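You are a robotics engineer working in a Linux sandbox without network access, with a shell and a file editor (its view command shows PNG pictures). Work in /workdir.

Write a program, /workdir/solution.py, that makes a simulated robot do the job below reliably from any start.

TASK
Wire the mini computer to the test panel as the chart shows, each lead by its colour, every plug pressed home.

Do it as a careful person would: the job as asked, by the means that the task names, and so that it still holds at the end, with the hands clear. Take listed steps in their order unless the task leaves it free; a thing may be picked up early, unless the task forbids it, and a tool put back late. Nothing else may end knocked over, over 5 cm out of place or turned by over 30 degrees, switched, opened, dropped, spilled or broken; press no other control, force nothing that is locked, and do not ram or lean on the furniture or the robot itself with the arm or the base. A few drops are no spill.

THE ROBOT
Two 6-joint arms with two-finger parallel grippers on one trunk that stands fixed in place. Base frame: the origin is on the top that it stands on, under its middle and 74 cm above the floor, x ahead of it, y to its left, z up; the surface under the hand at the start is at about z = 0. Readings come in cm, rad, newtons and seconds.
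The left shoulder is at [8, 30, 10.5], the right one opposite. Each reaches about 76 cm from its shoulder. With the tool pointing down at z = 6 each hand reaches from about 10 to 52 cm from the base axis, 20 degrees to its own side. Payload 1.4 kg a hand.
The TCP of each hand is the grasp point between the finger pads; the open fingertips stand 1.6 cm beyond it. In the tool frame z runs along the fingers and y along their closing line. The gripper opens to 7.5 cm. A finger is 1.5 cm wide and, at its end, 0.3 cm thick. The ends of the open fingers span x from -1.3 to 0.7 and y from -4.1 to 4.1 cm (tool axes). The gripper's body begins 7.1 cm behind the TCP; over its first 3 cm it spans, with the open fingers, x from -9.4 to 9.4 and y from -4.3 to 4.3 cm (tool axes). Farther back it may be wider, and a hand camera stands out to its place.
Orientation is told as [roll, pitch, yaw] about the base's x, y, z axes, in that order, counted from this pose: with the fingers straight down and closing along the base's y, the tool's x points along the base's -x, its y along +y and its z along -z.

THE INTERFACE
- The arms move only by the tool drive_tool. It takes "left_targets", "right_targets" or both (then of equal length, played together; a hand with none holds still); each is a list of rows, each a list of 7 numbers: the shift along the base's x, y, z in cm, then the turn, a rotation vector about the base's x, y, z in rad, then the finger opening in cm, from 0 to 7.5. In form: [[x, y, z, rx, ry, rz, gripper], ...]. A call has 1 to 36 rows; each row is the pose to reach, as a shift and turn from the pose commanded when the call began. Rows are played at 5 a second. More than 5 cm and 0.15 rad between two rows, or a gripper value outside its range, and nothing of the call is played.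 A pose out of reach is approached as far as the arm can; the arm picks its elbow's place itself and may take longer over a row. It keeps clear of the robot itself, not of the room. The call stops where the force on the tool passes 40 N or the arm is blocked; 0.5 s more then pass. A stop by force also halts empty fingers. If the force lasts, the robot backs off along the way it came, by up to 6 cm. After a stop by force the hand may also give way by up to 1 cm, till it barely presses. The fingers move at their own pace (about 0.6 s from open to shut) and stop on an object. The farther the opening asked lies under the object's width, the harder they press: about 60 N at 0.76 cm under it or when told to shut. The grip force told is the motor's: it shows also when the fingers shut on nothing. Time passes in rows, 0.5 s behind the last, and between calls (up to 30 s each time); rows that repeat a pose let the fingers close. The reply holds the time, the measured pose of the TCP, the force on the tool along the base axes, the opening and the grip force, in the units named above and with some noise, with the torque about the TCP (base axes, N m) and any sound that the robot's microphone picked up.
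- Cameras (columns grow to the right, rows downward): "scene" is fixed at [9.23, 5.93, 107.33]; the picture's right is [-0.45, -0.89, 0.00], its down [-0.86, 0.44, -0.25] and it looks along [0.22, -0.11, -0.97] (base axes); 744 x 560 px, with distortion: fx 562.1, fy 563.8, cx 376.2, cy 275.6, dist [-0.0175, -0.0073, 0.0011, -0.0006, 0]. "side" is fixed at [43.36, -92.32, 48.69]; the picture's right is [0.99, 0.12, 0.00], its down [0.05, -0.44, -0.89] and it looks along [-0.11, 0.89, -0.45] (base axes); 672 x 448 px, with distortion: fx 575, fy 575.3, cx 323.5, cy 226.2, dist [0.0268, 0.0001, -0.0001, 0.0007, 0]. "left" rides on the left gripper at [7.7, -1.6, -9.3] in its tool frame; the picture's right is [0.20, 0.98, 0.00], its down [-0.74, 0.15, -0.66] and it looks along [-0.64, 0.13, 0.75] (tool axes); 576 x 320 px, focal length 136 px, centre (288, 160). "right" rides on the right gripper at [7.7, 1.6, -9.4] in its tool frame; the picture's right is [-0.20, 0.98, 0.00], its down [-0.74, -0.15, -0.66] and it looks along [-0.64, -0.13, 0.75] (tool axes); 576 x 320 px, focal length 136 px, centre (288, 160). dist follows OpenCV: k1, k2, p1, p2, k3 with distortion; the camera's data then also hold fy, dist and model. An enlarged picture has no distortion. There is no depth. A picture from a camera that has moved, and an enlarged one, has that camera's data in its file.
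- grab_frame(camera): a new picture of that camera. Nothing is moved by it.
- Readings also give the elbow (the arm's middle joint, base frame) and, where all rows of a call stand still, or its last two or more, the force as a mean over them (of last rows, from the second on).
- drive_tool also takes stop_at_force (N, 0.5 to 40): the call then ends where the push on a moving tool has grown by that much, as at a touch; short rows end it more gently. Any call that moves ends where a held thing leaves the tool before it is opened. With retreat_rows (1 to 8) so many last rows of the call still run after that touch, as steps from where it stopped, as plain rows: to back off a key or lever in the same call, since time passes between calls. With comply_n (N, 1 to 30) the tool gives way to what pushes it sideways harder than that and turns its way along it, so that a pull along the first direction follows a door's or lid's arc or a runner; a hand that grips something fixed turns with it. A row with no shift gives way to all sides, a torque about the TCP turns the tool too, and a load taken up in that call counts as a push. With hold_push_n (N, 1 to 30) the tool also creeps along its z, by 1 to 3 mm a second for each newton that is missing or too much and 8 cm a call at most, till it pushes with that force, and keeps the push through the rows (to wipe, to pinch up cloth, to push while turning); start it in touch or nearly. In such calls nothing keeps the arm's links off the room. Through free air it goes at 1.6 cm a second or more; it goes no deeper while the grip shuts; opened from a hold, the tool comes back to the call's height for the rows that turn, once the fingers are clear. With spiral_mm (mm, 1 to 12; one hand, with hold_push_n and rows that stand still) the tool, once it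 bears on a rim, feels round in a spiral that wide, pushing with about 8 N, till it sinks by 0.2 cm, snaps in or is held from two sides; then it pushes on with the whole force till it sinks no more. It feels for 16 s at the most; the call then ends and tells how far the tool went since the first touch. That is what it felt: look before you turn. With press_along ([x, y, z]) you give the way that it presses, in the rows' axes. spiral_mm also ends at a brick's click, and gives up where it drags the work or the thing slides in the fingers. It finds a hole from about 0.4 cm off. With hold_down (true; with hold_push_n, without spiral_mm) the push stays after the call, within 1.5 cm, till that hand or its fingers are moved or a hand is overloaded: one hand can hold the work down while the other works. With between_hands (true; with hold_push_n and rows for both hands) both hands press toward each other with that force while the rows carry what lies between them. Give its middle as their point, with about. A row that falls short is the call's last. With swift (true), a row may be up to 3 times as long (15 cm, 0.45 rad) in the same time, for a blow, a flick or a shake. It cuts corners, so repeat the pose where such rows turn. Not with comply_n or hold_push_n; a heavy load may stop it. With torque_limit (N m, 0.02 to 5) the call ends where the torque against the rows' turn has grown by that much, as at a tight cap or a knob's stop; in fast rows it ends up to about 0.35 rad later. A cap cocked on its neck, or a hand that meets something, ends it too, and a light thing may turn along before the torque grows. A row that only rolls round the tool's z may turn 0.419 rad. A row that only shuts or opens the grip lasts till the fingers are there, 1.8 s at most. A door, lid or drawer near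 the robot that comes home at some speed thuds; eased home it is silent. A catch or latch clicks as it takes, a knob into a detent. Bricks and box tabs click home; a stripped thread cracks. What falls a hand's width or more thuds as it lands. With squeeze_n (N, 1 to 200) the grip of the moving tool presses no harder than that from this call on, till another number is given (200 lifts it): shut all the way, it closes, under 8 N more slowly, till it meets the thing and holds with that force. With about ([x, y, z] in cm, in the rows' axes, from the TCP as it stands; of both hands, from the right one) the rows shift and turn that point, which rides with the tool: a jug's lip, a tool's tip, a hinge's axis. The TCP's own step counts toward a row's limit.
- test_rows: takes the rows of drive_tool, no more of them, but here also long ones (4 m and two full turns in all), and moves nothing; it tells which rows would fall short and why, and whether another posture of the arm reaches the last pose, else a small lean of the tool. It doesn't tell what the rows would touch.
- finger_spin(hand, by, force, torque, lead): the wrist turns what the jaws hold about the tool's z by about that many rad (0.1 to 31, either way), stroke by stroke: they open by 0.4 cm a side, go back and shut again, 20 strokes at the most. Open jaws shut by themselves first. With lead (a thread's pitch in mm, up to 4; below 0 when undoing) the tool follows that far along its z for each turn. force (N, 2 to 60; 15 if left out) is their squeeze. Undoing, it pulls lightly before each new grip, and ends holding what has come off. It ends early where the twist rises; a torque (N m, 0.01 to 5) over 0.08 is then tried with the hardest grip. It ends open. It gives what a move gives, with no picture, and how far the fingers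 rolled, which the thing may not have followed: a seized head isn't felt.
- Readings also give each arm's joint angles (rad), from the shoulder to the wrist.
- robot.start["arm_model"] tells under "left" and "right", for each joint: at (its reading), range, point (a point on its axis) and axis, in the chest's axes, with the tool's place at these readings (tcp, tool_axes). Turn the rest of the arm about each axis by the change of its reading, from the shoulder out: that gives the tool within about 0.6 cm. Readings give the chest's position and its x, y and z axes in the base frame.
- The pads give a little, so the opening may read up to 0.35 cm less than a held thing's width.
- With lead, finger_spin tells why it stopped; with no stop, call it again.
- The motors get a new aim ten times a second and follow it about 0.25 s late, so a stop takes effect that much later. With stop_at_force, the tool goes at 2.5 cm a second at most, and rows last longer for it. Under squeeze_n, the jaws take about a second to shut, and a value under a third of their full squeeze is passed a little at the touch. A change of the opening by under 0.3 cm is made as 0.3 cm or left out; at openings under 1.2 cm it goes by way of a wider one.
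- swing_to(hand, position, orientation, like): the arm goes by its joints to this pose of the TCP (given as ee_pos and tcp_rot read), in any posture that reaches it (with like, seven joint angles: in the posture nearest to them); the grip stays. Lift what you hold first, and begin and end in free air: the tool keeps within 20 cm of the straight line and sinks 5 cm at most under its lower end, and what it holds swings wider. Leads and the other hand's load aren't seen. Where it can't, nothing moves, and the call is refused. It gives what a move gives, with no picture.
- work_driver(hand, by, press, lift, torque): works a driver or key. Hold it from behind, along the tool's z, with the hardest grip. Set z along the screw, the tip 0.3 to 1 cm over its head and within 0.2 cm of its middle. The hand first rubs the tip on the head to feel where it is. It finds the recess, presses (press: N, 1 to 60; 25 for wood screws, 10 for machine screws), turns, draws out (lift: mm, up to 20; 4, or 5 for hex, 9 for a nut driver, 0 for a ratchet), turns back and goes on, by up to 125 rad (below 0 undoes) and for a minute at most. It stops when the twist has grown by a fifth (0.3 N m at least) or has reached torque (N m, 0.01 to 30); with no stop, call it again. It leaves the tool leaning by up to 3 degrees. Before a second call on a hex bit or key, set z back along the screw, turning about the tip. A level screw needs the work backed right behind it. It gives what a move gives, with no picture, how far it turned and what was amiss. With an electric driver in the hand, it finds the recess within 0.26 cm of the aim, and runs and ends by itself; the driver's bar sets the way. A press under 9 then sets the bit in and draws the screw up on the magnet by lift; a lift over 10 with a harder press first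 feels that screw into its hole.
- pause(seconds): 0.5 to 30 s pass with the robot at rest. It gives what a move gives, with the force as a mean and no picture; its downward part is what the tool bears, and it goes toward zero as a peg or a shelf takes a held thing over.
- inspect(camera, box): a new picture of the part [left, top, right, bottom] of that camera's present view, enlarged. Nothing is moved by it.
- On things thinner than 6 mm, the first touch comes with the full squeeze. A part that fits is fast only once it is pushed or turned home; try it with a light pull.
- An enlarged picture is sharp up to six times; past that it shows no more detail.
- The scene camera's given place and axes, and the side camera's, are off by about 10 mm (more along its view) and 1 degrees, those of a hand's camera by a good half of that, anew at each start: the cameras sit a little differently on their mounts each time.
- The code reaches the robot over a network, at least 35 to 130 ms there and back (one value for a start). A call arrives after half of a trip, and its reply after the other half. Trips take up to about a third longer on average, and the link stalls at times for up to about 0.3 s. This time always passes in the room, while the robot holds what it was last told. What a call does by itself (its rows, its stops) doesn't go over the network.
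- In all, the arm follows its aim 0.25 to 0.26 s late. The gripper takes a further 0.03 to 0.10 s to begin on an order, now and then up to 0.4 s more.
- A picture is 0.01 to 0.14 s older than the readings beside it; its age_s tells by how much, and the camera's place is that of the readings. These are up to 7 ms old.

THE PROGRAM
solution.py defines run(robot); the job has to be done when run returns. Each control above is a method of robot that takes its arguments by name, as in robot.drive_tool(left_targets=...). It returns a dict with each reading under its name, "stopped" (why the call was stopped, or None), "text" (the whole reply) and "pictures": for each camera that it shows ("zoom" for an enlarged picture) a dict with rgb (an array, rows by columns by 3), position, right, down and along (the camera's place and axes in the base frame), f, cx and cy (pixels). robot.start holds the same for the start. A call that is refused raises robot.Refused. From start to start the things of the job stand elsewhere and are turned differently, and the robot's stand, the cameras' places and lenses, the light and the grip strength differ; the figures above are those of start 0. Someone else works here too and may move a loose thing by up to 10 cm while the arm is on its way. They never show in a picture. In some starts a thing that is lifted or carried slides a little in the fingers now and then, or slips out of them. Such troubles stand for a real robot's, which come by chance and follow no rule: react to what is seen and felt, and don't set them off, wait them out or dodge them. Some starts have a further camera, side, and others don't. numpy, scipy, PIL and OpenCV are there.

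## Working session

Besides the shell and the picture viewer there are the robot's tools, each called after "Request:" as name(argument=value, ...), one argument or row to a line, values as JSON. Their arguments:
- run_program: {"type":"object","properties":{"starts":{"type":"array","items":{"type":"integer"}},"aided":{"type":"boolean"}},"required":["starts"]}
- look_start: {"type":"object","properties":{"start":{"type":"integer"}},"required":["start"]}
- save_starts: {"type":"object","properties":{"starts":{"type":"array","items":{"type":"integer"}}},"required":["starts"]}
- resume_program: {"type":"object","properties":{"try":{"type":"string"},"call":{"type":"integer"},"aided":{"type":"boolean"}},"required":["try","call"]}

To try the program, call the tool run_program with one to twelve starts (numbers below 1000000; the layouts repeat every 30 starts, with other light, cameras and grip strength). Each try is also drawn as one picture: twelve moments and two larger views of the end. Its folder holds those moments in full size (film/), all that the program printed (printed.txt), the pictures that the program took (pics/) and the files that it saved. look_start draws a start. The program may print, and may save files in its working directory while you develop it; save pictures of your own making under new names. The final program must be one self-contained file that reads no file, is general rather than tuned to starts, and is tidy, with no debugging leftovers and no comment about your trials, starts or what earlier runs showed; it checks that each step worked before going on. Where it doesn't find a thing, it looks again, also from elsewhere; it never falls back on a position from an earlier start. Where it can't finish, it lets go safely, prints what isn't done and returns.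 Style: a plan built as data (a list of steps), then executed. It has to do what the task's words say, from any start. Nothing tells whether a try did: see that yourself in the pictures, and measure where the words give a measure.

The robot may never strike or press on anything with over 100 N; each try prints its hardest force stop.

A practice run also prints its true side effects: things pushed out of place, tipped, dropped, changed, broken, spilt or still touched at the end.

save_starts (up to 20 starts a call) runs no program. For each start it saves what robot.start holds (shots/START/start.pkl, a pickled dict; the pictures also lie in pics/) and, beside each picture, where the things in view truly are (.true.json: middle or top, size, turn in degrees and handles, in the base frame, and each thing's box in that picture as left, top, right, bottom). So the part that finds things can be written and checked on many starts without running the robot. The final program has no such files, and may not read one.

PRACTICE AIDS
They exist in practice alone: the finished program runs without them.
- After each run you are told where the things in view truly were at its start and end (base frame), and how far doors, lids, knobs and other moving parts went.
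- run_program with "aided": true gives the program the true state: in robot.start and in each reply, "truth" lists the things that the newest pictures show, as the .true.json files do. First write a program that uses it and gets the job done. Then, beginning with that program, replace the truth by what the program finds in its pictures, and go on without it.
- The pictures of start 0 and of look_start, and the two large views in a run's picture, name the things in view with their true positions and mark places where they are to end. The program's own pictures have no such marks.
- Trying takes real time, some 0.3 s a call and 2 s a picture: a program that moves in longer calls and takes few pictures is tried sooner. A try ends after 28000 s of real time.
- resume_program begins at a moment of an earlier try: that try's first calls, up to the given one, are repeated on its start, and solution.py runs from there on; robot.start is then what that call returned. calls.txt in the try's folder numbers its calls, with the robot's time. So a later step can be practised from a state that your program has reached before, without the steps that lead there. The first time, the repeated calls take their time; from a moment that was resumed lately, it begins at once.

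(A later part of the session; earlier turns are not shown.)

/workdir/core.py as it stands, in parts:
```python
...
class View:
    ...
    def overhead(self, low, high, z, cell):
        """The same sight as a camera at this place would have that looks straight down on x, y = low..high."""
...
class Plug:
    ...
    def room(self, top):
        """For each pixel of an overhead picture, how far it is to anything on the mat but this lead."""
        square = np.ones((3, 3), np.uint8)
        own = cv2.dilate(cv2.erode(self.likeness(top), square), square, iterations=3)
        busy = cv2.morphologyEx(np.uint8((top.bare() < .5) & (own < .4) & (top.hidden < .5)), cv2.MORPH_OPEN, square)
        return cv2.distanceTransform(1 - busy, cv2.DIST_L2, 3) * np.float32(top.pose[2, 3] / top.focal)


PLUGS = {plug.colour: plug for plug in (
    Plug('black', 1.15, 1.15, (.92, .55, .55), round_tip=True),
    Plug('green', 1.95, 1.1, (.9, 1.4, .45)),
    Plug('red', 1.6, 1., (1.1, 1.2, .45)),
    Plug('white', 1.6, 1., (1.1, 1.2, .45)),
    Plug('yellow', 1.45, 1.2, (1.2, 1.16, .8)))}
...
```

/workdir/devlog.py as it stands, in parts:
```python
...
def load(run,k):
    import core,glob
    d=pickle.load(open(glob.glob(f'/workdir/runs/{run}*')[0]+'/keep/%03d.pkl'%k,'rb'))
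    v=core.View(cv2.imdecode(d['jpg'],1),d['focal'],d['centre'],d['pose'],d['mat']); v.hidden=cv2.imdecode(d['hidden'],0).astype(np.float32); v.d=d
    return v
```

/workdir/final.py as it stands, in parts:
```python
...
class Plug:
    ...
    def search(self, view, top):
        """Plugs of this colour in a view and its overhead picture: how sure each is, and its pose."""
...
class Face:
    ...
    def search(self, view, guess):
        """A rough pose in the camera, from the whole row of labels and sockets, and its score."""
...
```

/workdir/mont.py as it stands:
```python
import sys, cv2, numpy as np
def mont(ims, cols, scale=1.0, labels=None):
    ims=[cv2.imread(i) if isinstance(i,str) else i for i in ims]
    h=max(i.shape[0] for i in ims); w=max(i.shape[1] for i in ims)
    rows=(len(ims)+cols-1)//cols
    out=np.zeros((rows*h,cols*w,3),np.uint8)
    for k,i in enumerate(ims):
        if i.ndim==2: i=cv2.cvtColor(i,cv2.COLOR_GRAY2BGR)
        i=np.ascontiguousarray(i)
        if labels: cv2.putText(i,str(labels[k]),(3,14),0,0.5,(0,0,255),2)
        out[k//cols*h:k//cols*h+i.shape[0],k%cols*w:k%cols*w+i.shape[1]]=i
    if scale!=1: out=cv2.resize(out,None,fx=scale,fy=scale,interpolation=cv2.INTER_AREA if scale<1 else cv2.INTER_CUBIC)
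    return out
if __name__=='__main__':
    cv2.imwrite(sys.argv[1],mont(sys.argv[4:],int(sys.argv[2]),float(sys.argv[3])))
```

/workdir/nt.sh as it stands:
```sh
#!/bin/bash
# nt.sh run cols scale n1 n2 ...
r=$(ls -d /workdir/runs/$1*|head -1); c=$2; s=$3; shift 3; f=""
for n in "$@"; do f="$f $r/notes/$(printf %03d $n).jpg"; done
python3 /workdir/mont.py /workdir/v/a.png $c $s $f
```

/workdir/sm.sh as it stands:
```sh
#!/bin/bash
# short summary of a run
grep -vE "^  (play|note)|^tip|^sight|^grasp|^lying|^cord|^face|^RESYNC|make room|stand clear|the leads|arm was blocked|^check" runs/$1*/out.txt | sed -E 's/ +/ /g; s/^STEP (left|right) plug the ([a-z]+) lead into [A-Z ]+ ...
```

Request:
run_program(
  starts=[38,40,41,42,44,46],
)

```text
start 38: the program ran to its end; ended at 584 s after 354 calls; force stops 0; side effects: none; picture: runs/024_start38/film.png
truly, at the start (base frame, cm): black test lead middle [22.8, 6.6, 0.3]; black lead plug middle [21.0, -25.5, 0.6], turned 168.0 degrees; green test lead middle [29.6, 1.0, 0.3]; green lead plug middle [28.0, 33.4, 0.6], turned 3.0 degrees; green lead plug middle [31.3, -31.3, 0.6], turned -177.0 degrees; red test lead middle [14.7, 10.2, 0.2]; red lead plug middle [16.8, 42.6, 0.5], turned -4.0 degrees; red lead plug middle [12.6, -22.2, 0.5], turned 176.0 degrees; white test lead middle [26.7, -6.2, 0.2]; white lead plug middle [25.4, 26.2, 0.5], turned 2.0 degrees; white lead plug middle [28.1, -38.6, 0.5], turned -178.0 degrees; yellow test lead middle [21.1, -7.3, 0.3]; yellow lead plug middle [19.0, 24.7, 0.6], turned 2.0 degrees; yellow lead plug middle [24.5, -39.3, 0.6], turned -176.0 degrees; new mainboard middle [34.5, -56.5, 4.2], turned -90.0 degrees; thumb nut middle [20.2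, -47.3, 1.6], turned 180.0 degrees
truly, at the end (base frame, cm): black test lead middle [21.7, 6.2, 1.7]; black lead plug middle [33.9, 28.0, 4.5], turned -90.0 degrees; black lead plug middle [33.9, -15.0, 4.5], turned -90.0 degrees; green test lead middle [21.5, 2.1, 1.7]; green lead plug middle [33.9, 24.0, 4.5], turned -90.0 degrees; green lead plug middle [33.9, -19.0, 4.5], turned -90.0 degrees; red test lead middle [21.9, -3.3, 1.9]; red lead plug middle [34.0, 20.0, 4.6], turned -90.0 degrees; red lead plug middle [34.0, -26.9, 4.5], turned -90.0 degrees; white test lead middle [21.4, -2.5, 1.5]; white lead plug middle [34.0, 16.0, 4.6], turned -90.0 degrees; white lead plug middle [34.0, -23.0, 4.6], turned -89.0 degrees; yellow test lead middle [22.0, -8.5, 1.7]; yellow lead plug middle [34.1, 12.0, 4.6], turned -90.0 degrees; yellow lead plug middle [34.1, -31.0, 4.6], turned -90.0 degrees; thumb nut middle [20.2, -47.3, 1.6], turned 180.0 degrees
The left hand was to plug the red lead into USB A, but: stopped in row 4 (left hand): the arm was blocked; the commanded pose is now the measured one
All ten plugs are home.

start 40: the program ran to its end; ended at 1868 s after 1221 calls; force stops 2, the hardest at 40 N; side effects: none; picture: runs/024_start40/film.png
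truly, at the start (base frame, cm): black test lead middle [20.4, 4.9, 0.3]; black lead plug middle [22.0, 37.2, 0.6], turned -3.0 degrees; black lead plug middle [18.9, -27.4, 0.6], turned 177.0 degrees; green test lead middle [26.5, 1.9, 0.3]; green lead plug middle [25.4, 34.3, 0.6], turned 2.0 degrees; green lead plug middle [27.6, -30.4, 0.6], turned -178.0 degrees; red test lead middle [16.4, 4.6, 0.2]; red lead plug middle [17.7, 36.9, 0.5], turned -4.0 degrees; red lead plug middle [11.5, -27.3, 0.5], turned 161.0 degrees; white test lead middle [31.9, 0.4, 0.2]; white lead plug middle [31.6, 32.9, 0.5], turned 1.0 degrees; white lead plug middle [32.3, -32.0, 0.5], turned -179.0 degrees; yellow test lead middle [14.9, -8.0, 0.3]; yellow lead plug middle [11.8, 24.1, 0.6], turned 4.0 degrees; yellow lead plug middle [17.0, -40.0, 0.6], turned -170.0 degrees; new mainboard middle [34.5, -56.5, 4.2], turned -90.0 degrees
truly, at the end (base frame, cm): black test lead middle [21.1, 6.7, 1.5]; black lead plug middle [33.9, 28.0, 4.5], turned -89.0 degrees; black lead plug middle [33.8, -15.0, 4.5], turned -90.0 degrees; green test lead middle [24.9, 0.9, 1.5]; green lead plug middle [33.9, 23.9, 4.6], turned -88.0 degrees; green lead plug middle [33.6, -24.7, 0.8], turned -133.0 degrees; red test lead middle [22.1, -3.6, 1.9]; red lead plug middle [33.9, 19.9, 4.5], turned -88.0 degrees; red lead plug middle [34.0, -26.9, 4.6], turned -92.0 degrees; white test lead middle [20.8, -4.7, 1.4]; white lead plug middle [34.0, 16.0, 4.6], turned -91.0 degrees; white lead plug middle [34.0, -23.0, 4.6], turned -90.0 degrees; yellow test lead middle [22.3, -9.7, 2.2]; yellow lead plug middle [34.0, 12.0, 4.5], turned -90.0 degrees; yellow lead plug middle [33.9, -31.1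, 4.6], turned -88.0 degrees; thumb nut middle [20.2, -47.3, 1.6], turned 180.0 degrees
ft hand was to plug the yellow lead into LAN, but: the lead is out of reach
The left hand was to plug the yellow lead into LAN, but: the lead is out of reach
The left hand was to plug the yellow lead into LAN, but: the lead is out of reach
The left hand was to plug the yellow lead into LAN, but: the lead is out of reach
The left hand was to plug the yellow lead into LAN, but: the lead is out of reach
The right hand was to plug the white lead into KEYS, but: the fingers did not close on the lead alone
The right hand was to plug the white lead into KEYS, but: the fingers did not close on the lead alone
The right hand was to plug the green lead into SCREEN, but: the fingers did not close on the lead alone
The right hand was to plug the green lead into SCREEN, but: the fingers did not close on the lead alone
The right hand was to plug the green lead into SCREEN, but: the fingers did not close on the lead alone
The right hand was to plug the green lead into SCREEN, but: the fingers did not close on the lead alone
The right hand was to plug the black lead into SUPPLY, but: the plug is not where it was
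The right hand was to plug the red lead into DISK, but: the fingers did not close on the lead alone
The right hand was to plug the yellow lead into TEST NET, but: the fingers did not close on the lead alone
The right hand was to plug the green lead into SCREEN, but: the fingers did not close on the lead alone
The right hand was to plug the green lead into SCREEN, but: the lead is out of reach there
The right hand was to plug the green lead into SCREEN, but: the cord is not where it was
The right hand was to plug the green lead into SCREEN, but: the fingers did not close on the lead alone
The right hand was to plug the green lead into SCREEN, but: the pose is out of reach
The right hand was to plug the green lead into SCREEN, but: the cord is not where it was
The right hand was to plug the green lead into SCREEN, but: the cord is not where it was
The right hand was to plug the green lead into SCREEN, but: the cord is not where it was
The right hand was to plug the green lead into SCREEN, but: the fingers did not close on the lead alone
The right hand was to plug the green lead into SCREEN, but: the fingers did not close on the lead alone
The right hand was to plug the green lead into SCREEN, but: the plug does not come within reach
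The right hand was to plug the green lead into SCREEN, but: the cord is not where it was
Not done: the green lead is not home in SCREEN

start 41: the program ran to its end; ended at 832 s after 493 calls; force stops 0; side effects: none; picture: runs/024_start41/film.png
truly, at the start (base frame, cm): black test lead middle [15.1, -13.9, 0.3]; black lead plug middle [15.3, 18.5, 0.6], turned 0.0 degrees; black lead plug middle [15.0, -46.2, 0.6], turned 180.0 degrees; green test lead middle [30.1, -13.4, 0.3]; green lead plug middle [33.9, 18.8, 0.6], turned -6.0 degrees; green lead plug middle [27.5, -45.6, 0.6], turned 174.0 degrees; red test lead middle [11.7, -13.2, 0.2]; red lead plug middle [12.3, 19.3, 0.5], turned -1.0 degrees; red lead plug middle [11.1, -45.6, 0.5], turned 179.0 degrees; white test lead middle [37.6, -12.2, 0.2]; white lead plug middle [37.9, 20.2, 0.5], turned 0.0 degrees; white lead plug middle [37.5, -44.7, 0.5], turned 180.0 degrees; yellow test lead middle [31.7, -5.4, 0.3]; yellow lead plug middle [28.9, 26.5, 0.6], turned 3.0 degrees; yellow lead plug middle [34.1, -37.4, 0.6], turned -177.0 degrees; thumb nut middle [25.2, -52.3, 1.6], turned 180.0 degrees
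truly, at the end (base frame, cm): black test lead middle [27.2, 0.1, 1.6]; black lead plug middle [38.9, 23.0, 4.5], turned -90.0 degrees; black lead plug middle [38.9, -20.0, 4.6], turned -91.0 degrees; green test lead middle [26.9, -4.0, 1.5]; green lead plug middle [38.9, 18.9, 4.5], turned -89.0 degrees; green lead plug middle [38.9, -24.0, 4.5], turned -90.0 degrees; red test lead middle [27.2, -8.1, 2.1]; red lead plug middle [39.0, 14.9, 4.6], turned -89.0 degrees; red lead plug middle [39.0, -32.0, 4.5], turned -90.0 degrees; white test lead middle [26.2, -11.2, 1.6]; white lead plug middle [39.0, 11.0, 4.6], turned -90.0 degrees; white lead plug middle [39.0, -28.0, 4.6], turned -90.0 degrees; yellow test lead middle [28.2, -12.4, 1.5]; yellow lead plug middle [39.0, 7.0, 4.5], turned -91.0 degrees; yellow lead plug middle [39.1, -36.0, 4.6], turned -90.0 degrees; thumb nut middle [25.2, -52.3, 1.6], turned 180.0 degrees
The left hand was to plug the yellow lead into LAN, but: the plug sits askew in the fingers
The left hand was to plug the red lead into USB A, but: the pose is out of reach
The right hand was to make room at the white plug, but: stopped in row 5 (right hand): the held thing left the tool; the commanded pose is now the measured one
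The right hand was to plug the red lead into DISK, but: the pose is out of reach
All ten plugs are home.

start 42: the program ran to its end; ended at 2089 s after 1443 calls; force stops 3, the hardest at 40 N; side effects: none; picture: runs/024_start42/film.png
truly, at the start (base frame, cm): black test lead middle [36.5, 6.2, 0.3]; black lead plug middle [42.9, 37.8, 0.6], turned -12.0 degrees; black lead plug middle [30.7, -25.3, 0.6], turned -180.0 degrees; green test lead middle [34.3, 2.1, 0.4]; green lead plug middle [32.9, 34.3, 0.6], turned 2.0 degrees; green lead plug middle [36.2, -29.8, 0.6], turned 171.0 degrees; red test lead middle [14.3, -12.9, 0.2]; red lead plug middle [12.4, 19.5, 0.5], turned 3.0 degrees; red lead plug middle [16.1, -45.3, 0.5], turned -177.0 degrees; white test lead middle [32.3, -10.1, 0.2]; white lead plug middle [29.7, 22.2, 0.5], turned 6.0 degrees; white lead plug middle [35.6, -42.3, 0.5], turned -173.0 degrees; yellow test lead middle [25.3, -2.6, 0.3]; yellow lead plug middle [28.3, 29.7, 0.6], turned -5.0 degrees; yellow lead plug middle [22.2, -35.0, 0.6], turned 175.0 degrees; wiring chart middle [61.2, -12.6, 17.9], turned -90.0 degrees
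truly, at the end (base frame, cm): black test lead middle [27.5, 1.6, 1.5]; black lead plug middle [38.9, 23.0, 4.6], turned -90.0 degrees; black lead plug middle [38.9, -20.0, 4.5], turned -90.0 degrees; green test lead middle [27.4, -2.3, 1.8]; green lead plug middle [38.9, 19.0, 4.6], turned -90.0 degrees; green lead plug middle [38.6, -24.0, 4.4], turned -89.0 degrees; red test lead middle [28.3, -7.0, 2.9]; red lead plug middle [39.0, 14.9, 4.6], turned -88.0 degrees; red lead plug middle [38.8, -31.6, 4.6], turned -100.0 degrees; white test lead middle [28.9, -7.2, 2.5]; white lead plug middle [39.0, 11.0, 4.6], turned -90.0 degrees; white lead plug middle [38.9, -27.7, 4.6], turned -98.0 degrees; yellow test lead middle [29.1, -3.0, 2.8]; yellow lead plug middle [39.0, 7.0, 4.6], turned -90.0 degrees; yellow lead plug middle [35.1, -20.4, 1.2], turned 0.0 degrees; thumb nut middle [25.2, -52.3, 1.6], turned 180.0 degrees
but: the plug sits askew in the fingers
The left hand was to plug the yellow lead into LAN, but: the fingers did not close on the lead alone
The left hand was to plug the yellow lead into LAN, but: the fingers did not close on the lead alone
The left hand was to plug the yellow lead into LAN, but: the plug is not where it was
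The left hand was to plug the yellow lead into LAN, but: the fingers did not close on the lead alone
The left hand was to plug the yellow lead into LAN, but: the plug is not where it was
The left hand was to plug the yellow lead into LAN, but: the plug is not where it was
The right hand was to plug the black lead into SUPPLY, but: the plug is not where it was
The right hand was to plug the black lead into SUPPLY, but: the plug is not where it was
The right hand was to plug the yellow lead into TEST NET, but: the fingers did not close on the lead alone
The right hand was to plug the yellow lead into TEST NET, but: the fingers did not close on the lead alone
The right hand was to plug the yellow lead into TEST NET, but: the plug is not where it was
The right hand was to plug the yellow lead into TEST NET, but: the plug does not come within reach
The right hand was to plug the yellow lead into TEST NET, but: the fingers did not close on the lead alone
The right hand was to plug the yellow lead into TEST NET, but: the fingers did not close on the lead alone
The right hand was to plug the yellow lead into TEST NET, but: the plug is not where it was
The right hand was to plug the yellow lead into TEST NET, but: the fingers did not close on the lead alone
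The right hand was to plug the yellow lead into TEST NET, but: the fingers did not close on the lead alone
The right hand was to plug the yellow lead into TEST NET, but: the plug is not where it was
The right hand was to plug the yellow lead into TEST NET, but: the plug is not where it was
The right hand was to plug the yellow lead into TEST NET, but: the plug is not where it was
The right hand was to plug the yellow lead into TEST NET, but: the plug is not where it was
The right hand was to plug the yellow lead into TEST NET, but: the plug is not to be seen
The right hand was to plug the yellow lead into TEST NET, but: the plug is not to be seen
The right hand was to plug the yellow lead into TEST NET, but: the plug is not to be seen
Not done: the green lead is not home in SCREEN; the red lead is not home in DISK; the white lead is not home in KEYS; the yellow lead is not home in TEST NET

start 44: the program ran to its end; ended at 1186 s after 739 calls; force stops 0; side effects: none; picture: runs/024_start44/film.png
truly, at the start (base frame, cm): black test lead middle [22.8, -7.4, 0.3]; black lead plug middle [26.2, 24.8, 0.6], turned -7.0 degrees; black lead plug middle [18.9, -39.5, 0.6], turned 174.0 degrees; green test lead middle [35.7, 3.3, 0.3]; green lead plug middle [36.4, 34.7, 0.6], turned -16.0 degrees; green lead plug middle [35.8, -28.6, 0.6], turned -179.0 degrees; red test lead middle [11.9, -14.1, 0.2]; red lead plug middle [11.5, 18.4, 0.5], turned 1.0 degrees; red lead plug middle [12.4, -46.5, 0.5], turned -179.0 degrees; white test lead middle [34.0, -9.6, 0.3]; white lead plug middle [38.2, 22.5, 0.5], turned -2.0 degrees; white lead plug middle [29.0, -41.7, 0.5], turned 172.0 degrees; yellow test lead middle [23.5, -7.8, 0.3];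 yellow lead plug middle [22.9, 22.1, 0.6], turned -26.0 degrees; yellow lead plug middle [24.3, -38.5, 0.6], turned 173.0 degrees; spacer middle [20.8, -52.3, 1.7], turned -90.0 degrees
truly, at the end (base frame, cm): black test lead middle [26.3, 0.4, 1.6]; black lead plug middle [38.9, 23.0, 4.5], turned -89.0 degrees; black lead plug middle [38.9, -20.0, 4.6], turned -91.0 degrees; green test lead middle [33.0, -7.0, 1.8]; green lead plug middle [38.9, 18.9, 4.6], turned -88.0 degrees; green lead plug middle [37.9, -24.5, 1.8], turned -18.0 degrees; red test lead middle [27.3, -8.6, 2.0]; red lead plug middle [39.0, 14.9, 4.6], turned -89.0 degrees; red lead plug middle [39.0, -32.0, 4.6], turned -90.0 degrees; white test lead middle [25.5, -8.2, 1.5]; white lead plug middle [39.0, 11.0, 4.6], turned -90.0 degrees; white lead plug middle [39.0, -28.1, 4.6], turned -88.0 degrees; yellow test lead middle [26.8, -14.5, 1.6]; yellow lead plug middle [39.0, 7.0, 4.6], turned -90.0 degrees; yellow lead plug middle [39.0, -36.0, 4.5], turned -90.0 degrees; thumb nut middle [25.2, -52.3, 1.6], turned 180.0 degrees
The left hand was to press the green plug home, but: the plug did not snap in
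The left hand was to press the green plug home, but: the plug did not snap in
The right hand was to plug the red lead into DISK, but: the pose is out of reach
The right hand was to plug the green lead into SCREEN, but: the lead is out of reach
The right hand was to plug the green lead into SCREEN, but: the lead is out of reach
The right hand was to plug the green lead into SCREEN, but: the lead is out of reach
The right hand was to plug the green lead into SCREEN, but: something holds the hand up
The right hand was to plug the green lead into SCREEN, but: the lead is out of reach
The right hand was to plug the green lead into SCREEN, but: the lead is out of reach
The right hand was to plug the green lead into SCREEN, but: the lead is out of reach
The right hand was to plug the green lead into SCREEN, but: the lead is out of reach
The right hand was to plug the yellow lead into TEST NET, but: the fingers did not close on the lead alone
The right hand was to plug the yellow lead into TEST NET, but: the plug does not come within reach
The right hand was to plug the green lead into SCREEN, but: the lead is out of reach
The right hand was to plug the green lead into SCREEN, but: the lead is out of reach
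The right hand was to plug the green lead into SCREEN, but: the lead is out of reach
The right hand was to plug the green lead into SCREEN, but: the lead is out of reach
Not done: the green lead is not home in SCREEN

start 46: the program ran to its end; ended at 1221 s after 789 calls; force stops 0; side effects: none; picture: runs/024_start46/film.png
truly, at the start (base frame, cm): black test lead middle [15.4, -12.4, 0.3]; black lead plug middle [13.0, 19.7, 0.6], turned 5.0 degrees; black lead plug middle [18.6, -44.6, 0.6], turned -175.0 degrees; green test lead middle [33.6, -0.4, 0.3]; green lead plug middle [31.0, 31.6, 0.6], turned 4.0 degrees; green lead plug middle [38.0, -32.4, 0.6], turned -174.0 degrees; red test lead middle [17.7, 1.5, 0.3]; red lead plug middle [20.5, 32.9, 0.5], turned -8.0 degrees; red lead plug middle [12.8, -28.4, 0.5], turned -166.0 degrees; white test lead middle [33.8, -14.4, 0.2]; white lead plug middle [36.8, 17.7, 0.5], turned 0.0 degrees; white lead plug middle [31.3, -46.7, 0.5], turned 176.0 degrees; yellow test lead middle [25.5, -8.1, 0.3]; yellow lead plug middle [23.8, 24.3, 0.6], turned 3.0 degrees; yellow lead plug middle [27.2, -40.6, 0.6], turned -177.0 degrees; spacer middle [20.8, -52.3, 1.7], turned -90.0 degrees
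truly, at the end (base frame, cm): black test lead middle [26.4, 0.8, 1.4]; black lead plug middle [38.9, 23.0, 4.5], turned -89.0 degrees; black lead plug middle [38.4, -18.8, 0.6], turned -121.0 degrees; green test lead middle [26.4, -2.5, 1.6]; green lead plug middle [38.9, 19.0, 4.5], turned -90.0 degrees; green lead plug middle [38.9, -24.0, 4.5], turned -90.0 degrees; red test lead middle [27.0, -8.2, 2.2]; red lead plug middle [39.0, 14.9, 4.6], turned -89.0 degrees; red lead plug middle [39.0, -32.0, 4.5], turned -91.0 degrees; white test lead middle [26.4, -10.0, 1.4]; white lead plug middle [39.0, 11.0, 4.6], turned -91.0 degrees; white lead plug middle [39.0, -28.1, 4.5], turned -89.0 degrees; yellow test lead middle [27.3, -11.7, 1.7]; yellow lead plug middle [39.0, 7.0, 4.5], turned -91.0 degrees; yellow lead plug middle [39.1, -36.0, 4.6], turned -90.0 degrees; thumb nut middle [25.2, -52.3, 1.6], turned 180.0 degrees
The left hand was to plug the red lead into USB A, but: stopped in row 16 (left hand): the arm was blocked (forearm on something outside); the commanded pose is now the measured one
The right hand was to make room at the green plug, but: the fingers did not close on the lead alone
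The right hand was to plug the black lead into SUPPLY, but: the plug is not where it was
The right hand was to plug the black lead into SUPPLY, but: the fingers did not close on the lead alone
The right hand was to plug the black lead into SUPPLY, but: the plug is not where it was
The right hand was to plug the black lead into SUPPLY, but: the plug sits askew in the fingers
The right hand was to plug the black lead into SUPPLY, but: the lead is out of reach there
The right hand was to plug the black lead into SUPPLY, but: the lead is out of reach
The right hand was to plug the black lead into SUPPLY, but: the plug is not where it was
The right hand was to plug the black lead into SUPPLY, but: the plug is not where it was
The right hand was to plug the black lead into SUPPLY, but: the plug is not where it was
The right hand was to plug the black lead into SUPPLY, but: the lead is out of reach there
The right hand was to plug the black lead into SUPPLY, but: the plug is not to be seen
The right hand was to plug the black lead into SUPPLY, but: the plug is not to be seen
The right hand was to plug the black lead into SUPPLY, but: the lead is out of reach
The right hand was to plug the black lead into SUPPLY, but: the plug is not to be seen
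The right hand was to plug the black lead into SUPPLY, but: the plug is not to be seen
The right hand was to plug the black lead into SUPPLY, but: the plug is not to be seen
Not done: the black lead is not home in SUPPLY
```

```bash
cd /workdir; sed -i 's/|^check"/|^check|^  test"/' sm.sh; ./sm.sh 024_start40 115 | sed -E 's/survey ([0-9]) /S\1 /g; s/held [0-9.]+ \[[^]]*\] \| //g' | cut -c1-1500 | head -24
```

```text
STEP left measure the fingers 0.0 | fingers 0.795 [ 98.75 123.31 149.55] | STEP left find the sockets 7.1 | STEP right measure the fingers 0.0 | fingers 0.848 [100.84 130.67 156.51] | STEP right find the sockets 22.4 | STEP left find the way that the device faces 15.4 | STEP left find the plugs 15.4 | S2 black 0.81 (22.0 37.8) 83 green 0.85 (25.4 34.6) 89 red 0.87 (17.6 37.3) 83 white 0.79 (31.5 33.0) 89 yell | SHIFT white 0 4.916 | grip -0.11 [-0.03 -0.03 0.04] | bed [27.35 32.49 0.5 ] 77.349 0.876 | laid 1.49 | S1 black 0.82 (22.0 38.0) 83 green 0.85 (25.1 34.7) 89 red 0.55 (17.6 37.3) 83 white 0.76 (27.8 33.3) 83 yell | S2 black 0.82 (22.0 38.0) 83 green 0.85 (25.1 34.7) 89 red 0.87 (17.6 37.3) 83 white 0.80 (27.8 33.2) 81 yell | 
left white 65.3 | grip -0.12 [-0.04 -0.23 0.01] | DONE white snap | 
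left red 104.1 | S2 black 0.82 (22.0 37.9) 83 green 0.82 (24.9 34.7) 96 red 0.87 (17.6 37.3) 83 yellow 0.82 (11.5 24.4) 89 | SHIFT red 0 2.465 | 
left red 113.1 | S2 black 0.81 (22.1 37.9) 83 green 0.81 (25.1 34.7) 89 red 0.74 (17.6 37.4) 83 yellow 0.82 (11.5 24.4) 89 | SHIFT red 12 3.5 | grip -0.34 [ 0.31 -0.15 -0.34] | bed [27.35 34.49 0.5 ] 77.349 1.015 | laid 0.2 | S1 black 0.80 (22.0 37.9) 83 green 0.82 (25.0 34.7) 96 red 0.73 (21.1 28.6) 119 yellow 0.55 (11.5 24.4) 89 | S2 black 0.81 (22.0 38.0) 83 green 0.81 (25.0 34.6) 96 red 0.82 (20.9 28.5) 126 yellow 0.82 (11.5 24.4) 89 | SHIFT red 1 1.615 | grip -0.32 [-0.07 0.13 -0.08] | bed [27.35 26.49 0.5 ] 77.349 0.917 | laid 0.22 | S1 black 0.81 (22.0 38.0) 83 green 0.82 (24.9 34.8) 96 red 0.88 (29.4 28.4) 51 yellow 0.55 (11.5 24.4) 89 | grip -0.12 [-0.15 -0.27 -0.03] | DONE red snap | 
left green 212.2 | grip -0.06 [ 0.07 -0.08 0.11] | DONE green snap | 
left black 253.4 | grip -0.05 [-0.05 -0.12 -0.1 ] | DONE black snap | 
left yellow 301.3 | S2 yellow 0.56 (10.7 23.5) 68 | SETBACK the lead is out of reach | 
left yellow 304.6 | S7 yellow 0.84 (11.2 23.7) 68 | SHIFT yellow 3 3.628 | STOP t: 322.8 | left_ee_pos: [9.72, 17.05, 7.32] | left_tcp_rot: [-0.007, 0.435, -1.621] | left_force: [0.4, -0.5,  | SETBACK the pose is out of reach | 
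left yellow 324.6 | S2 yellow 0.64 (10.7 23.5) 68 | SETBACK the lead is out of reach | 
left yellow 330.1 | S2 yellow 0.65 (10.6 23.4) 68 | SETBACK the lead is out of reach | STEP left check the plugs 334.6 | 
left yellow 337.1 | S2 yellow 0.65 (10.7 23.5) 68 | SETBACK the lead is out of reach | 
left yellow 343.3 | S2 yellow 0.64 (10.6 23.3) 68 | SETBACK the lead is out of reach | 
left yellow 347.9 | S2 yellow 0.65 (10.6 23.3) 68 | SETBACK the lead is out of reach | 
left yellow 351.5 | S2 yellow 0.64 (10.6 23.4) 68 | SETBACK the lead is out of reach | STEP left check the plugs again 355.0 | 
left yellow 357.5 | S2 yellow 0.65 (10.6 23.3) 68 | SETBACK the lead is out of reach | 
left yellow 363.3 | S2 yellow 0.66 (10.6 23.4) 68 | SETBACK the lead is out of reach | 
left yellow 366.8 | S2 yellow 0.65 (10.6 23.4) 68 | SETBACK the lead is out of reach | 
left yellow 371.3 | S2 yellow 0.64 (10.7 23.4) 68 | SETBACK the lead is out of reach | STEP left check the plugs again 374.8 | 
left yellow 377.3 | S2 yellow 0.64 (10.6 23.3) 68 | SETBACK the lead is out of reach | 
left yellow 383.3 | S2 yellow 0.66 (10.7 23.4) 68 | SETBACK the lead is out of reach | 
left yellow 386.8 | S2 yellow 0.65 (10.6 23.3) 68 | SETBACK the lead is out of reach | 
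left yellow 391.3 | S2 yellow 0.64 (10.6 23.4) 68 | SETBACK the lead is out of reach | STEP left check the plugs again 395.0 | STEP right find the way that the device faces 30.5 | STEP right find the plugs 30.5 | S2 black 0.64 (19.3 -27.7) -90 green 0.79 (28.2 -29.8) -90 red 0.86 (12.2 -28.5) -113 white 0.84 (33.2 -31.4) | SHIFT white 0 3.51 | grip -0.03 [ 0.04 -0.03 -0.08] | bed [ 25.75 -30.49 0.5 ] -77.349 1.199 | laid 1.55 | S1 black 0.55 (19.3 -27.7) -90 green 0.79 (28.4 -29.9) -83 red 0.55 (12.2 -28.5) -113 white 0.79 (26.5 -30.7) | S2 black 0.64 (19.4 -27.6) -90 green 0.78 (28.4 -29.9) -83 red 0.86 (12.2 -28.5) -113 white 0.80 (26.5 -30.7) | 
right white 437.3 | grip -1.6 [-0.67 1.21 -1.04] | STOP t: 454.4 | left_ee_pos: [26.23, 31.95, 12.86] | left_tcp_rot: [0.009, 0.0, 0.007] | left_force: [1.7, -0.3, 1. | grip -1.6 [-0.54 0.52 -0.62] | SETBACK the fingers did not close on the lead alone | 
right white 463.0 | S1 black 0.55 (19.4 -27.6) -90 green 0.58 (27.2 -30.1) -90 red 0.55 (12.2 -28.5) -113 white 0.73 (25.2 -31.0) | S2 black 0.55 (19.4 -27.6) -90 green 0.73 (27.2 -30.1) -90 red 0.86 (12.2 -28.5) -113 white 0.73 (25.2 -31.0) | SHIFT white 1 1.856 | grip -0.38 [-0.04 0.31 -0.28] | SETBACK the fingers did not close on the lead alone | 
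```

```bash
cd /workdir; for r in 38 40 41 42 44 46; do echo -n "$r: "; grep -h "^bed" runs/024_start$r*/out.txt | awk '{printf "%s ", $NF}'; echo; grep -h ^fingers runs/024_start$r*/out.txt; done; grep "note.*survey" runs/024_start40*/out.txt | head -3; cat > t17.py <<'E'
import core,devlog,cv2,numpy as np,sys
from core import *
ims=[]
for k in sys.argv[4:]:
    v=devlog.load(sys.argv[1],int(k)); m=float(sys.argv[3])
    top=v.overhead([6,m-28],[50,m+28],.5,.1)
    r=PLUGS[sys.argv[2]].room(top)
    im=top.rgb[...,::-1].copy(); im[top.hidden>.5]*=.4
    ims+= [im, cv2.cvtColor(np.clip(r*50,0,255),cv2.COLOR_GRAY2BGR)]
cv2.imwrite('v/a.png',np.hstack(ims).astype(np.uint8))
E
python3 t17.py 024_start40 white 28 6 7
```

```text
38: 2.762 7.251 1.114 2.949 
fingers 0.777 [ 89.63 117.42 135.37]
fingers 0.805 [ 99.54 130.33 150.14]
40: 0.876 1.015 0.917 1.199 2.301 3.992 3.099 3.684 3.546 4.082 0.0 1.75 1.887 2.184 1.049 none 1.881 0.729 0.579 0.722 none 0.671 1.601 
fingers 0.795 [ 98.75 123.31 149.55]
fingers 0.848 [100.84 130.67 156.51]
41: 3.874 4.639 2.883 4.821 4.174 3.819 2.74 
fingers 0.772 [ 87.68 108.89 122.13]
fingers 0.842 [ 92.64 114.03 129.31]
42: 3.115 3.608 3.36 2.125 3.343 2.498 0.0 0.812 2.405 3.538 3.583 3.769 0.177 3.338 3.667 3.073 2.2 2.794 2.604 2.561 2.506 2.506 2.504 2.507 2.506 5.157 2.292 1.932 1.399 1.668 1.131 1.871 2.817 3.527 2.258 2.847 2.252 3.297 none none 2.965 
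fingers 0.811 [ 89.53 114.84 126.73]
fingers 0.831 [ 83.94 110.13 120.15]
44: 1.386 1.511 1.063 3.366 3.764 2.137 1.489 2.653 2.262 2.439 2.292 1.443 
fingers 0.854 [ 90.98 112.83 121.47]
fingers 0.912 [ 92.76 118.56 128.51]
46: 1.687 2.968 4.857 1.557 3.435 1.356 4.122 2.365 2.093 3.692 2.849 
fingers 0.854 [ 99.96 116.3  124.39]
fingers 0.878 [104.16 130.81 145.43]
  note 2 survey keep 6
  note 3 survey keep 7
  note 7 survey keep 10
```

View /workdir/v/a.png

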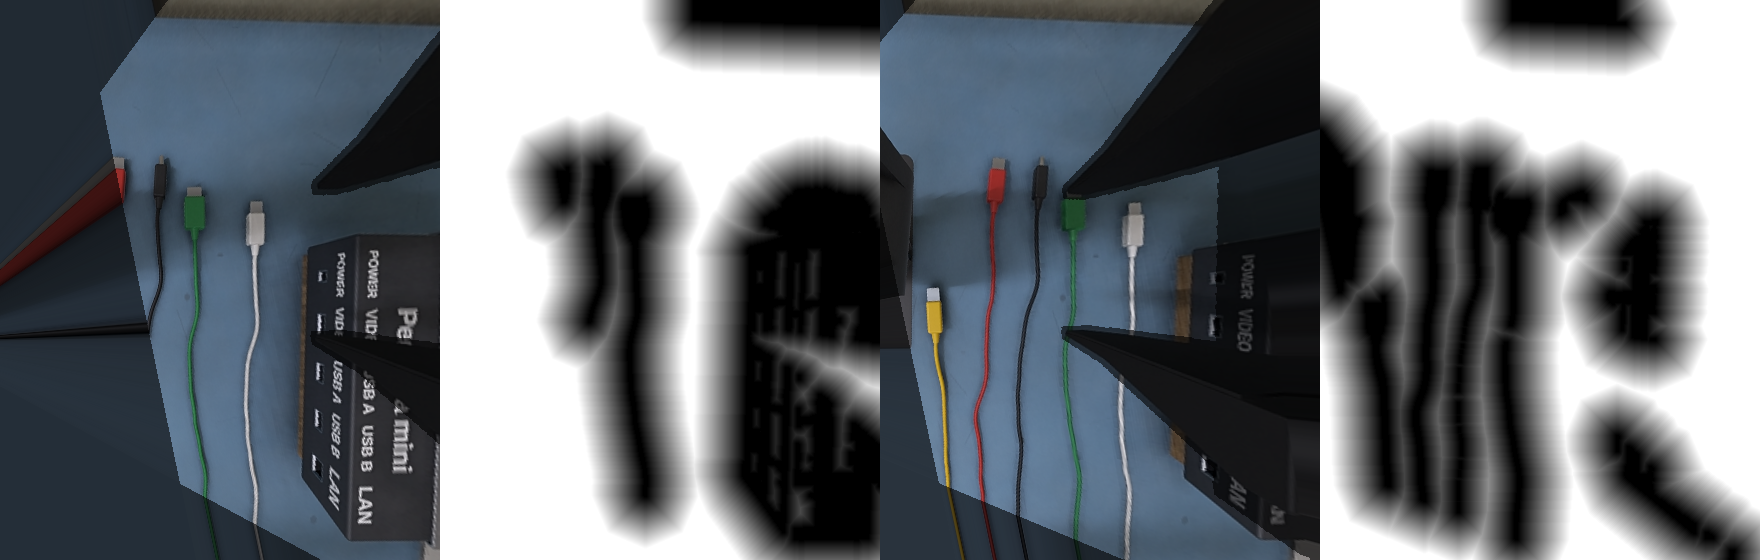

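```bash
cd /workdir; cat > sm.py <<'E'
import sys,re,glob
run=glob.glob('/workdir/runs/'+sys.argv[1]+'*')[0]
lo=float(sys.argv[2]) if len(sys.argv)>2 else 0; hi=float(sys.argv[3]) if len(sys.argv)>3 else 1e9
t=0;col=None;out=[];note=0
for l in open(run+'/out.txt'):
    l=re.sub(r' +',' ',l.strip()); w=l.split()
    if not w: continue
    if w[0]=='play': t=float(w[4]); continue
    if w[0]=='note': note=w[1]; continue
    s=None
    if w[0]=='STEP':
        m=re.search(r'(black|green|red|white|yellow)',l)
        if m: col=m[1]; s='\n%s %s %s%s:'%(int(t),w[1][0].upper(),col,{'plug':'','make':'(room)','press':'(reseat)'}[w[2]])
    elif w[0]=='survey':
        m=re.search(str(col)+r' (\S+) (\(.*?\)) (\S+)',l); s='S%s'%w[1]+(' %s%s%s'%m.groups() if m else '')
        if out and out[-1].startswith('S') and out[-1][1].isdigit(): out.pop()
    elif w[0]=='SHIFT': s='SHIFT i%s r%.1f n%s'%(w[2],float(w[3]),note)
    elif w[0]=='grip': s='grip %s n%s'%(w[1],note)
    elif w[0]=='bed': n=re.findall(r'-?\d+\.?\d*',l); s='bed(%.0f %.0f)%.0f r%.1f'%(float(n[0]),float(n[1]),float(n[3]),float(n[4])) if n else 'bed none'
    elif w[0]=='SETBACK': s='!! '+l[8:60]+' n%s'%note
    elif w[0]=='STOP' and 'blocked;' not in l: s='STOP '+('unreach' if w[1]=='t:' else l[16:75])
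    elif w[0]=='DONE': s='DONE'
    elif w[0] in('HIGH','felt','RESEAT'): s=l
    elif w[0]=='check' and (float(w[2])<.5 or abs(float(w[3]))>.16 or abs(float(w[4]))>4): s=l
    if s and lo<=t<=hi: out.append(s)
print(' | '.join(out).replace('| \n','\n'))
E
python3 sm.py 024_start40 430 | cut -c1-900
```

```text
S2 0.80(26.5 -30.7)-83 
437 R white: | grip -1.6 n128 | STOP unreach | grip -1.6 n128 | !! the fingers did not close on the lead alone n128 
462 R white: | S2 0.73(25.2 -31.0)-90 | SHIFT i1 r1.9 n132 | grip -0.38 n134 | !! the fingers did not close on the lead alone n134 
490 R white: | S2 0.73(25.4 -31.0)-90 | SHIFT i3 r1.9 n138 | grip -0.36 n140 | bed(24 -23)-63 r2.3 | S1 0.87(24.8 -23.2)-59 | STOP row 6 (right hand): the force on the tool passed its limit  | grip -0.11 n143 | DONE 
561 R green: | grip -1.95 n148 | grip -1.95 n148 | !! the fingers did not close on the lead alone n148 
586 R green: | S2 0.69(27.7 -30.2)-90 | SHIFT i1 r4.0 n152 | grip -0.54 n154 | grip -0.54 n154 | !! the fingers did not close on the lead alone n154 
624 R green: | S2 0.77(31.1 -30.0)-66 | SHIFT i0 r2.7 n158 | grip -1.95 n160 | grip -1.95 n160 | !! the fingers did not close on the lead alone n160 
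659 R green: | S2 0.66(31.3 -30.2)-66 | SHIFT i9 r1.8 n163 | STOP row 6 (right hand): the force on the tool passed its limit  | grip -0.32 n165 | bed(27 -30)-77 r4.0 | S2 0.73(30.1 -26.2)-59 | SHIFT i4 r1.5 n169 | grip -0.38 n171 | !! the fingers did not close on the lead alone n171 
714 R black: | S2 0.63(19.4 -27.0)-90 | SHIFT i0 r2.1 n174 | !! the plug is not where it was n176 
732 R black: | S4 0.56(19.5 -27.9)-90 | SHIFT i0 r1.9 n181 | grip -0.05 n183 | bed(26 -28)-77 r3.1 | S1 0.65(26.9 -29.1)-83 | grip -0.05 n186 | felt 0.261 | DONE 
858 R red: | S2 0.83(12.3 -28.4)-105 | SHIFT i5 r1.3 n197 | grip -0.54 n199 | grip -0.54 n199 | !! the fingers did not close on the lead alone n199 
889 R red: | S2 0.85(12.4 -28.5)-96 | SHIFT i7 r1.6 n202 | grip -0.32 n204 | bed(26 -28)-77 r3.7 | S1 0.87(25.2 -26.9)-66 | grip -0.12 n207 | DONE 
964 R yellow: | S2 0.74(17.6 -40.2)-83 | SHIFT i0 r2.5 n213 | grip -0.32 n215 | !! the fingers did not close on the lead alone n215 
987 R yellow: | S2 0.65(17.8 -40.1)-83 | SHIFT i17 r3.0 n218 | grip -0.41 n220 | grip -0.34 n220 | bed(27 -36)-77 r3.5 | S2 0.66(19.2 -28.7)-96 | SHIFT i1 r3.2 n223 | grip -0.34 n225 | bed(26 -30)-77 r4.1 | S1 0.78(26.1 -31.1)-75 | grip -0.1 n228 | DONE | S4 
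1105 R green: | SHIFT i7 r2.1 n241 | grip -0.32 n243 | bed(25 -25)-63 r0.0 | S2 0.77(29.3 -18.3)-53 | SHIFT i1 r2.2 n247 | grip -0.54 n249 | grip -0.54 n249 | !! the fingers did not close on the lead alone n249 
1155 R green: | S1 0.60(29.6 -20.2)-53 | !! the lead is out of reach there n251 
1165 R green: | S3 0.59(29.4 -19.5)-51 | SHIFT i4 r1.8 n255 | !! the cord is not where it was n257 
1185 R green: | S8 0.55(30.0 -19.9)-45 | SHIFT i7 r1.4 n266 | grip -0.54 n268 | grip -0.54 n268 | !! the fingers did not close on the lead alone n268 | check white 1.0 -0.117 -4.329 
1230 R white(reseat): | RESEAT white True | S3 
1266 R green: | SHIFT i4 r3.4 n282 | grip -0.36 n284 | bed(26 -17)-34 r1.8 | S2 0.73(29.4 -18.0)-30 | SHIFT i1 r3.3 n288 | STOP unreach | !! the pose is out of reach n290 
1318 R green: | S2 0.78(29.9 -17.5)-21 | SHIFT i1 r3.4 n294 | !! the cord is not where it was n296 
1341 R green: | S2 0.81(31.4 -17.7)-21 | SHIFT i6 r2.1 n300 | !! the cord is not where it was n301 
1354 R green: | S2 0.76(31.4 -17.7)-21 | SHIFT i1 r3.5 n305 | !! the cord is not where it was n307 | S2 0.81(32.7 -17.6)-15 
1385 R green: | SHIFT i1 r4.0 n315 | grip -0.32 n317 | bed(26 -17)-34 r1.9 | S2 0.66(31.1 -20.0)-30 | SHIFT i1 r3.8 n321 | grip -0.54 n323 | grip -0.54 n323 | !! the fingers did not close on the lead alone n323 
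1446 R green: | S3 0.81(31.8 -20.8)-23 | SHIFT i5 r1.3 n327 | grip -0.49 n329 | grip -0.49 n329 | !! the fingers did not close on the lead alone n329 
1477 R green: | S2 0.84(32.9 -20.1)-15 | SHIFT i8 r2.3 n333 | grip -0.36 n335 | bed(26 -17)-34 r2.2 | S8 0.52(25.9 -17.8)-30 | SHIFT i1 r0.5 n344 | grip -0.05 n346 | bed(25 -15)-49 r1.0 | S8 0.45(36.3 -33.7)-6 | SHIFT i10 r0.0 n355 | grip -0.36 n357 | bed none | S3 0.57(26.5 -13.5)6 | SHIFT i4 r1.7 n361 | grip -0.32 n363 | bed(26 -17)-34 r1.9 | S2 0.61(26.1 -17.9)-6 | SHIFT i4 r1.5 n366 | grip -0.25 n368 | bed(26 -19)-34 r0.7 | S4 0.71(25.9 -18.5)-8 | SHIFT i3 r1.6 n373 | grip -0.31 n375 | bed(26 -19)-34 r0.6 | !! the plug does not come within reach n375 
1673 R green: | S4 0.60(26.4 -18.2)-15 | SHIFT i3 r1.2 n380 | grip -0.23 n382 | bed(26 -19)-34 r0.7 | S2 0.69(25.7 -18.5)-15 | SHIFT i9 r2.4 n386 | grip -0.29 n388 | bed none | S2 0.72(34.2 -24.5)-53 | SHIFT i7 r3.5 n392 | !! the cord is not where it was n394 
1767 L yellow: | S2 0.81(12.9 20.8)111 | SHIFT i8 r1.3 n407 | grip -0.34 n409 | bed(22 23)63 r0.7 | S2 0.74(18.0 21.0)81 | SHIFT i1 r1.6 n412 | grip -0.36 n414 | bed(26 19)34 r1.6 | S1 0.65(26.0 19.3)38 | grip -0.14 n417 | DONE
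```

```bash
cd /workdir; cat > seg.sh <<'E'
#!/bin/bash
# seg.sh run t0 t1 : log lines between two robot times
awk -v a=$2 -v b=$3 '$1=="play"{t=$5} t>=a&&t<=b' runs/$1*/out.txt | grep -v "note.*survey\|^survey\|^  test" | sed -E 's/ +/ /g; s/ wall.*//; s/^ play (left|right)/p/; s/\[ /[/g; s/ \]/]/g' | cut -c1-${4:-140}
E
chmod +x seg.sh; ./seg.sh 024_start40 438 462; ./seg.sh 024_start40 562 586;  ./seg.sh 024_start40 632 659; ./nt.sh 024_start40 3 0.8 127 128 134 148 154 160
```

```text
p 17 t 444.1 at [26.44 -29.53 6.77] err [0.08 -0.04 0.57 0.29 0.5 -0.52] F [-0.6, -1.2, 0.8] gap 2.86
 note 127 plug white 0.73 keep 94
lying 0.837 [26.26 -30.5 0.5] [0.01 -0.11 -86.9]
grasp [0. -0.46 0.]
p 13 t 447.6 at [26.19 -29.36 3.53] err [0.09 -0.15 0.08 -0.65 0.52 -0.43] F [0.3, -0.4, 0.4] gap 2.86
 note 128 plug white 0.50 keep 95
lying 0.521 [25.97 -30.5 0.51] [0.09 -0.42 -86.7]
p 13 t 451.0 at [26.24 -29.42 2.91] err [0.43 -0.24 1.56 -1.36 -0.79 -0.19] F [-3.0, 1.1, 13.7] gap 2.84
p 4 t 452.6 at [27.12 -29.38 2.93] err [1.31 -0.2 1.58 -1.39 -2.71 -0.41] F [-0.5, 0.4, 11.9] gap 0.0
grip -1.6 [-0.67 1.21 -1.04]
p 4 t 454.4 at [27.17 -29.4 3.09] err [1.36 -0.22 1.74 -1.56 -2.87 -0.33] F [0.0, 0.1, 0.6] gap 2.9
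STOP t: 454.4 | left_ee_pos: [26.23, 31.95, 12.86] | left_tcp_rot: [0.009, 0.0, 0.007] | left_force: [1.7, -0.3, 1.0] | left_mean force: [0.
p 13 t 457.6 at [26.82 -29.31 2.51] err [1.01 -0.13 1.61 -1.65 -5.67 1.39] F [-2.6, 2.2, 30.6] gap 2.9
p 4 t 459.2 at [26.43 -29.49 2.49] err [0.62 -0.31 1.59 -2.08 -4.57 1.35] F [-4.2, 3.1, 29.1] gap 0.0
grip -1.6 [-0.54 0.52 -0.62]
p 4 t 460.8 at [27.63 -29.4 2.67] err [1.82 -0.22 1.77 -1.94 -7.58 1.03] F [-0.9, 1.9, 28.7] gap 2.88
SETBACK the fingers did not close on the lead alone
p 18 t 565.7 at [28.13 -28.81 7.09] err [0.64 0.17 0.89 -0.57 0.35 0.72] F [0.3, 1.6, 1.2] gap 3.29
 note 147 plug green 0.89 keep 112
lying 0.807 [27.29 -29.72 0.74] [2.33 1.46 -91.84]
grasp [0. -0.46 0.]
p 13 t 569.2 at [27.89 -28.61 4.1] err [0.64 -0.17 0.19 -1.5 0.87 0.08] F [0.8, -0.3, -0.5] gap 3.29
p 11 t 572.0 at [27.52 -28.62 3.91] err [0.59 -0.24 0.24 -1.47 0.84 -0.13] F [-0.9, 1.8, -2.1] gap 3.29
 note 148 plug green 0.91 keep 113
lying 0.77 [27.11 -29.69 0.76] [2.77 0.61 -91.26]
p 13 t 575.3 at [27.8 -28.44 2.92] err [0.88 -0.19 1.4 -1.57 -0.19 0.26] F [-0.2, 0.9, 10.9] gap 3.29
p 4 t 576.9 at [27.51 -28.47 2.94] err [0.59 -0.22 1.42 -1.54 0.57 0.58] F [-0.6, 1.4, 9.4] gap 0.0
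grip -1.95 [-0.37 0.48 -0.93]
p 4 t 578.5 at [28.65 -28.42 3.05] err [1.73 -0.17 1.53 -1.8 -2.18 0.24] F [0.8, 0.4, 8.3] gap 3.19
p 11 t 581.2 at [28.67 -28.44 3.] err [1.75 -0.19 1.92 -1.93 -2.33 0.26] F [-1.1, 1.7, 13.2] gap 3.2
p 4 t 583.0 at [27.58 -28.49 2.88] err [0.66 -0.24 1.8 -1.94 0.43 0.71] F [-2.7, 1.1, 13.2] gap 0.0
grip -1.95 [-0.36 0.55 -0.87]
p 4 t 584.6 at [28.93 -28.48 3.03] err [2.01 -0.23 1.95 -2.14 -2.88 0.24] F [-0.7, 0.7, 12.6] gap 3.19
SETBACK the fingers did not close on the lead alone
p 4 t 586.0 at [26.9 -28.61 10.3] err [0.54 -0.37 -0.18 -2.14 1.17 0.14] F [-0.2, -0.7, -1.6] gap 3.2
STEP right plug the green lead into SCREEN 586.0
p 5 t 632.9 at [21.19 -30.37 12.22] err [1.19 0.09 0.22 -0.4 -1.6 -0.06] F [2.5, 0.6, 0.9] gap 7.51
 note 158 trace keep 121
SHIFT green 0 2.685
p 20 t 639.3 at [30.8 -30.91 6.95] err [0.72 -0.47 0.77 1.11 -0.28 -0.71] F [-0.6, -1.1, 1.1] gap 3.22
 note 159 plug green 0.85 keep 122
lying 0.717 [30.82 -29.67 1.16] [1.61 -4.56 -66.18]
grasp [0. -0.23 3.14]
p 14 t 642.9 at [31.48 -30.27 4.51] err [0.61 -0.26 0.27 1.33 0.19 0.05] F [0.2, 0.2, -0.6] gap 3.22
p 11 t 645.7 at [31.2 -30.07 4.44] err [0.63 -0.23 0.3 1.42 0.16 0.13] F [-0.2, 0.8, 0.0] gap 3.22
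 note 160 plug green 0.78 keep 123
lying 0.757 [30.64 -29.89 0.9] [3.52 -6.1 -66.18]
p 13 t 649.0 at [31.38 -30.28 3.09] err [0.85 -0.2 1.24 1.43 -0.77 -0.03] F [-1.9, 0.8, 8.0] gap 3.22
p 4 t 650.6 at [30.66 -30.59 3.01] err [0.13 -0.51 1.16 0.55 0.88 -0.29] F [-1.4, -0.2, 6.8] gap 0.0
grip -1.95 [0.23 0.14 -0.97]
p 4 t 652.2 at [31.75 -30.23 3.16] err [1.22 -0.15 1.31 1.58 -1.64 -0.06] F [0.5, 0.0, 6.4] gap 3.19
p 11 t 655.0 at [31.74 -30.27 3.11] err [1.21 -0.19 1.7 1.33 -1.75 0.23] F [0.4, 0.8, 10.1] gap 3.2
p 4 t 656.5 at [30.77 -30.72 2.97] err [0.24 -0.64 1.56 0.05 0.34 -0.43] F [-3.7, -0.5, 9.0] gap 0.0
grip -1.95 [0.4 0.1 -0.95]
p 4 t 658.1 at [31.84 -30.33 3.14] err [1.31 -0.25 1.73 1.29 -2.09 -0.03] F [-2.7, 0.2, 11.0] gap 3.13
SETBACK the fingers did not close on the lead alone
```

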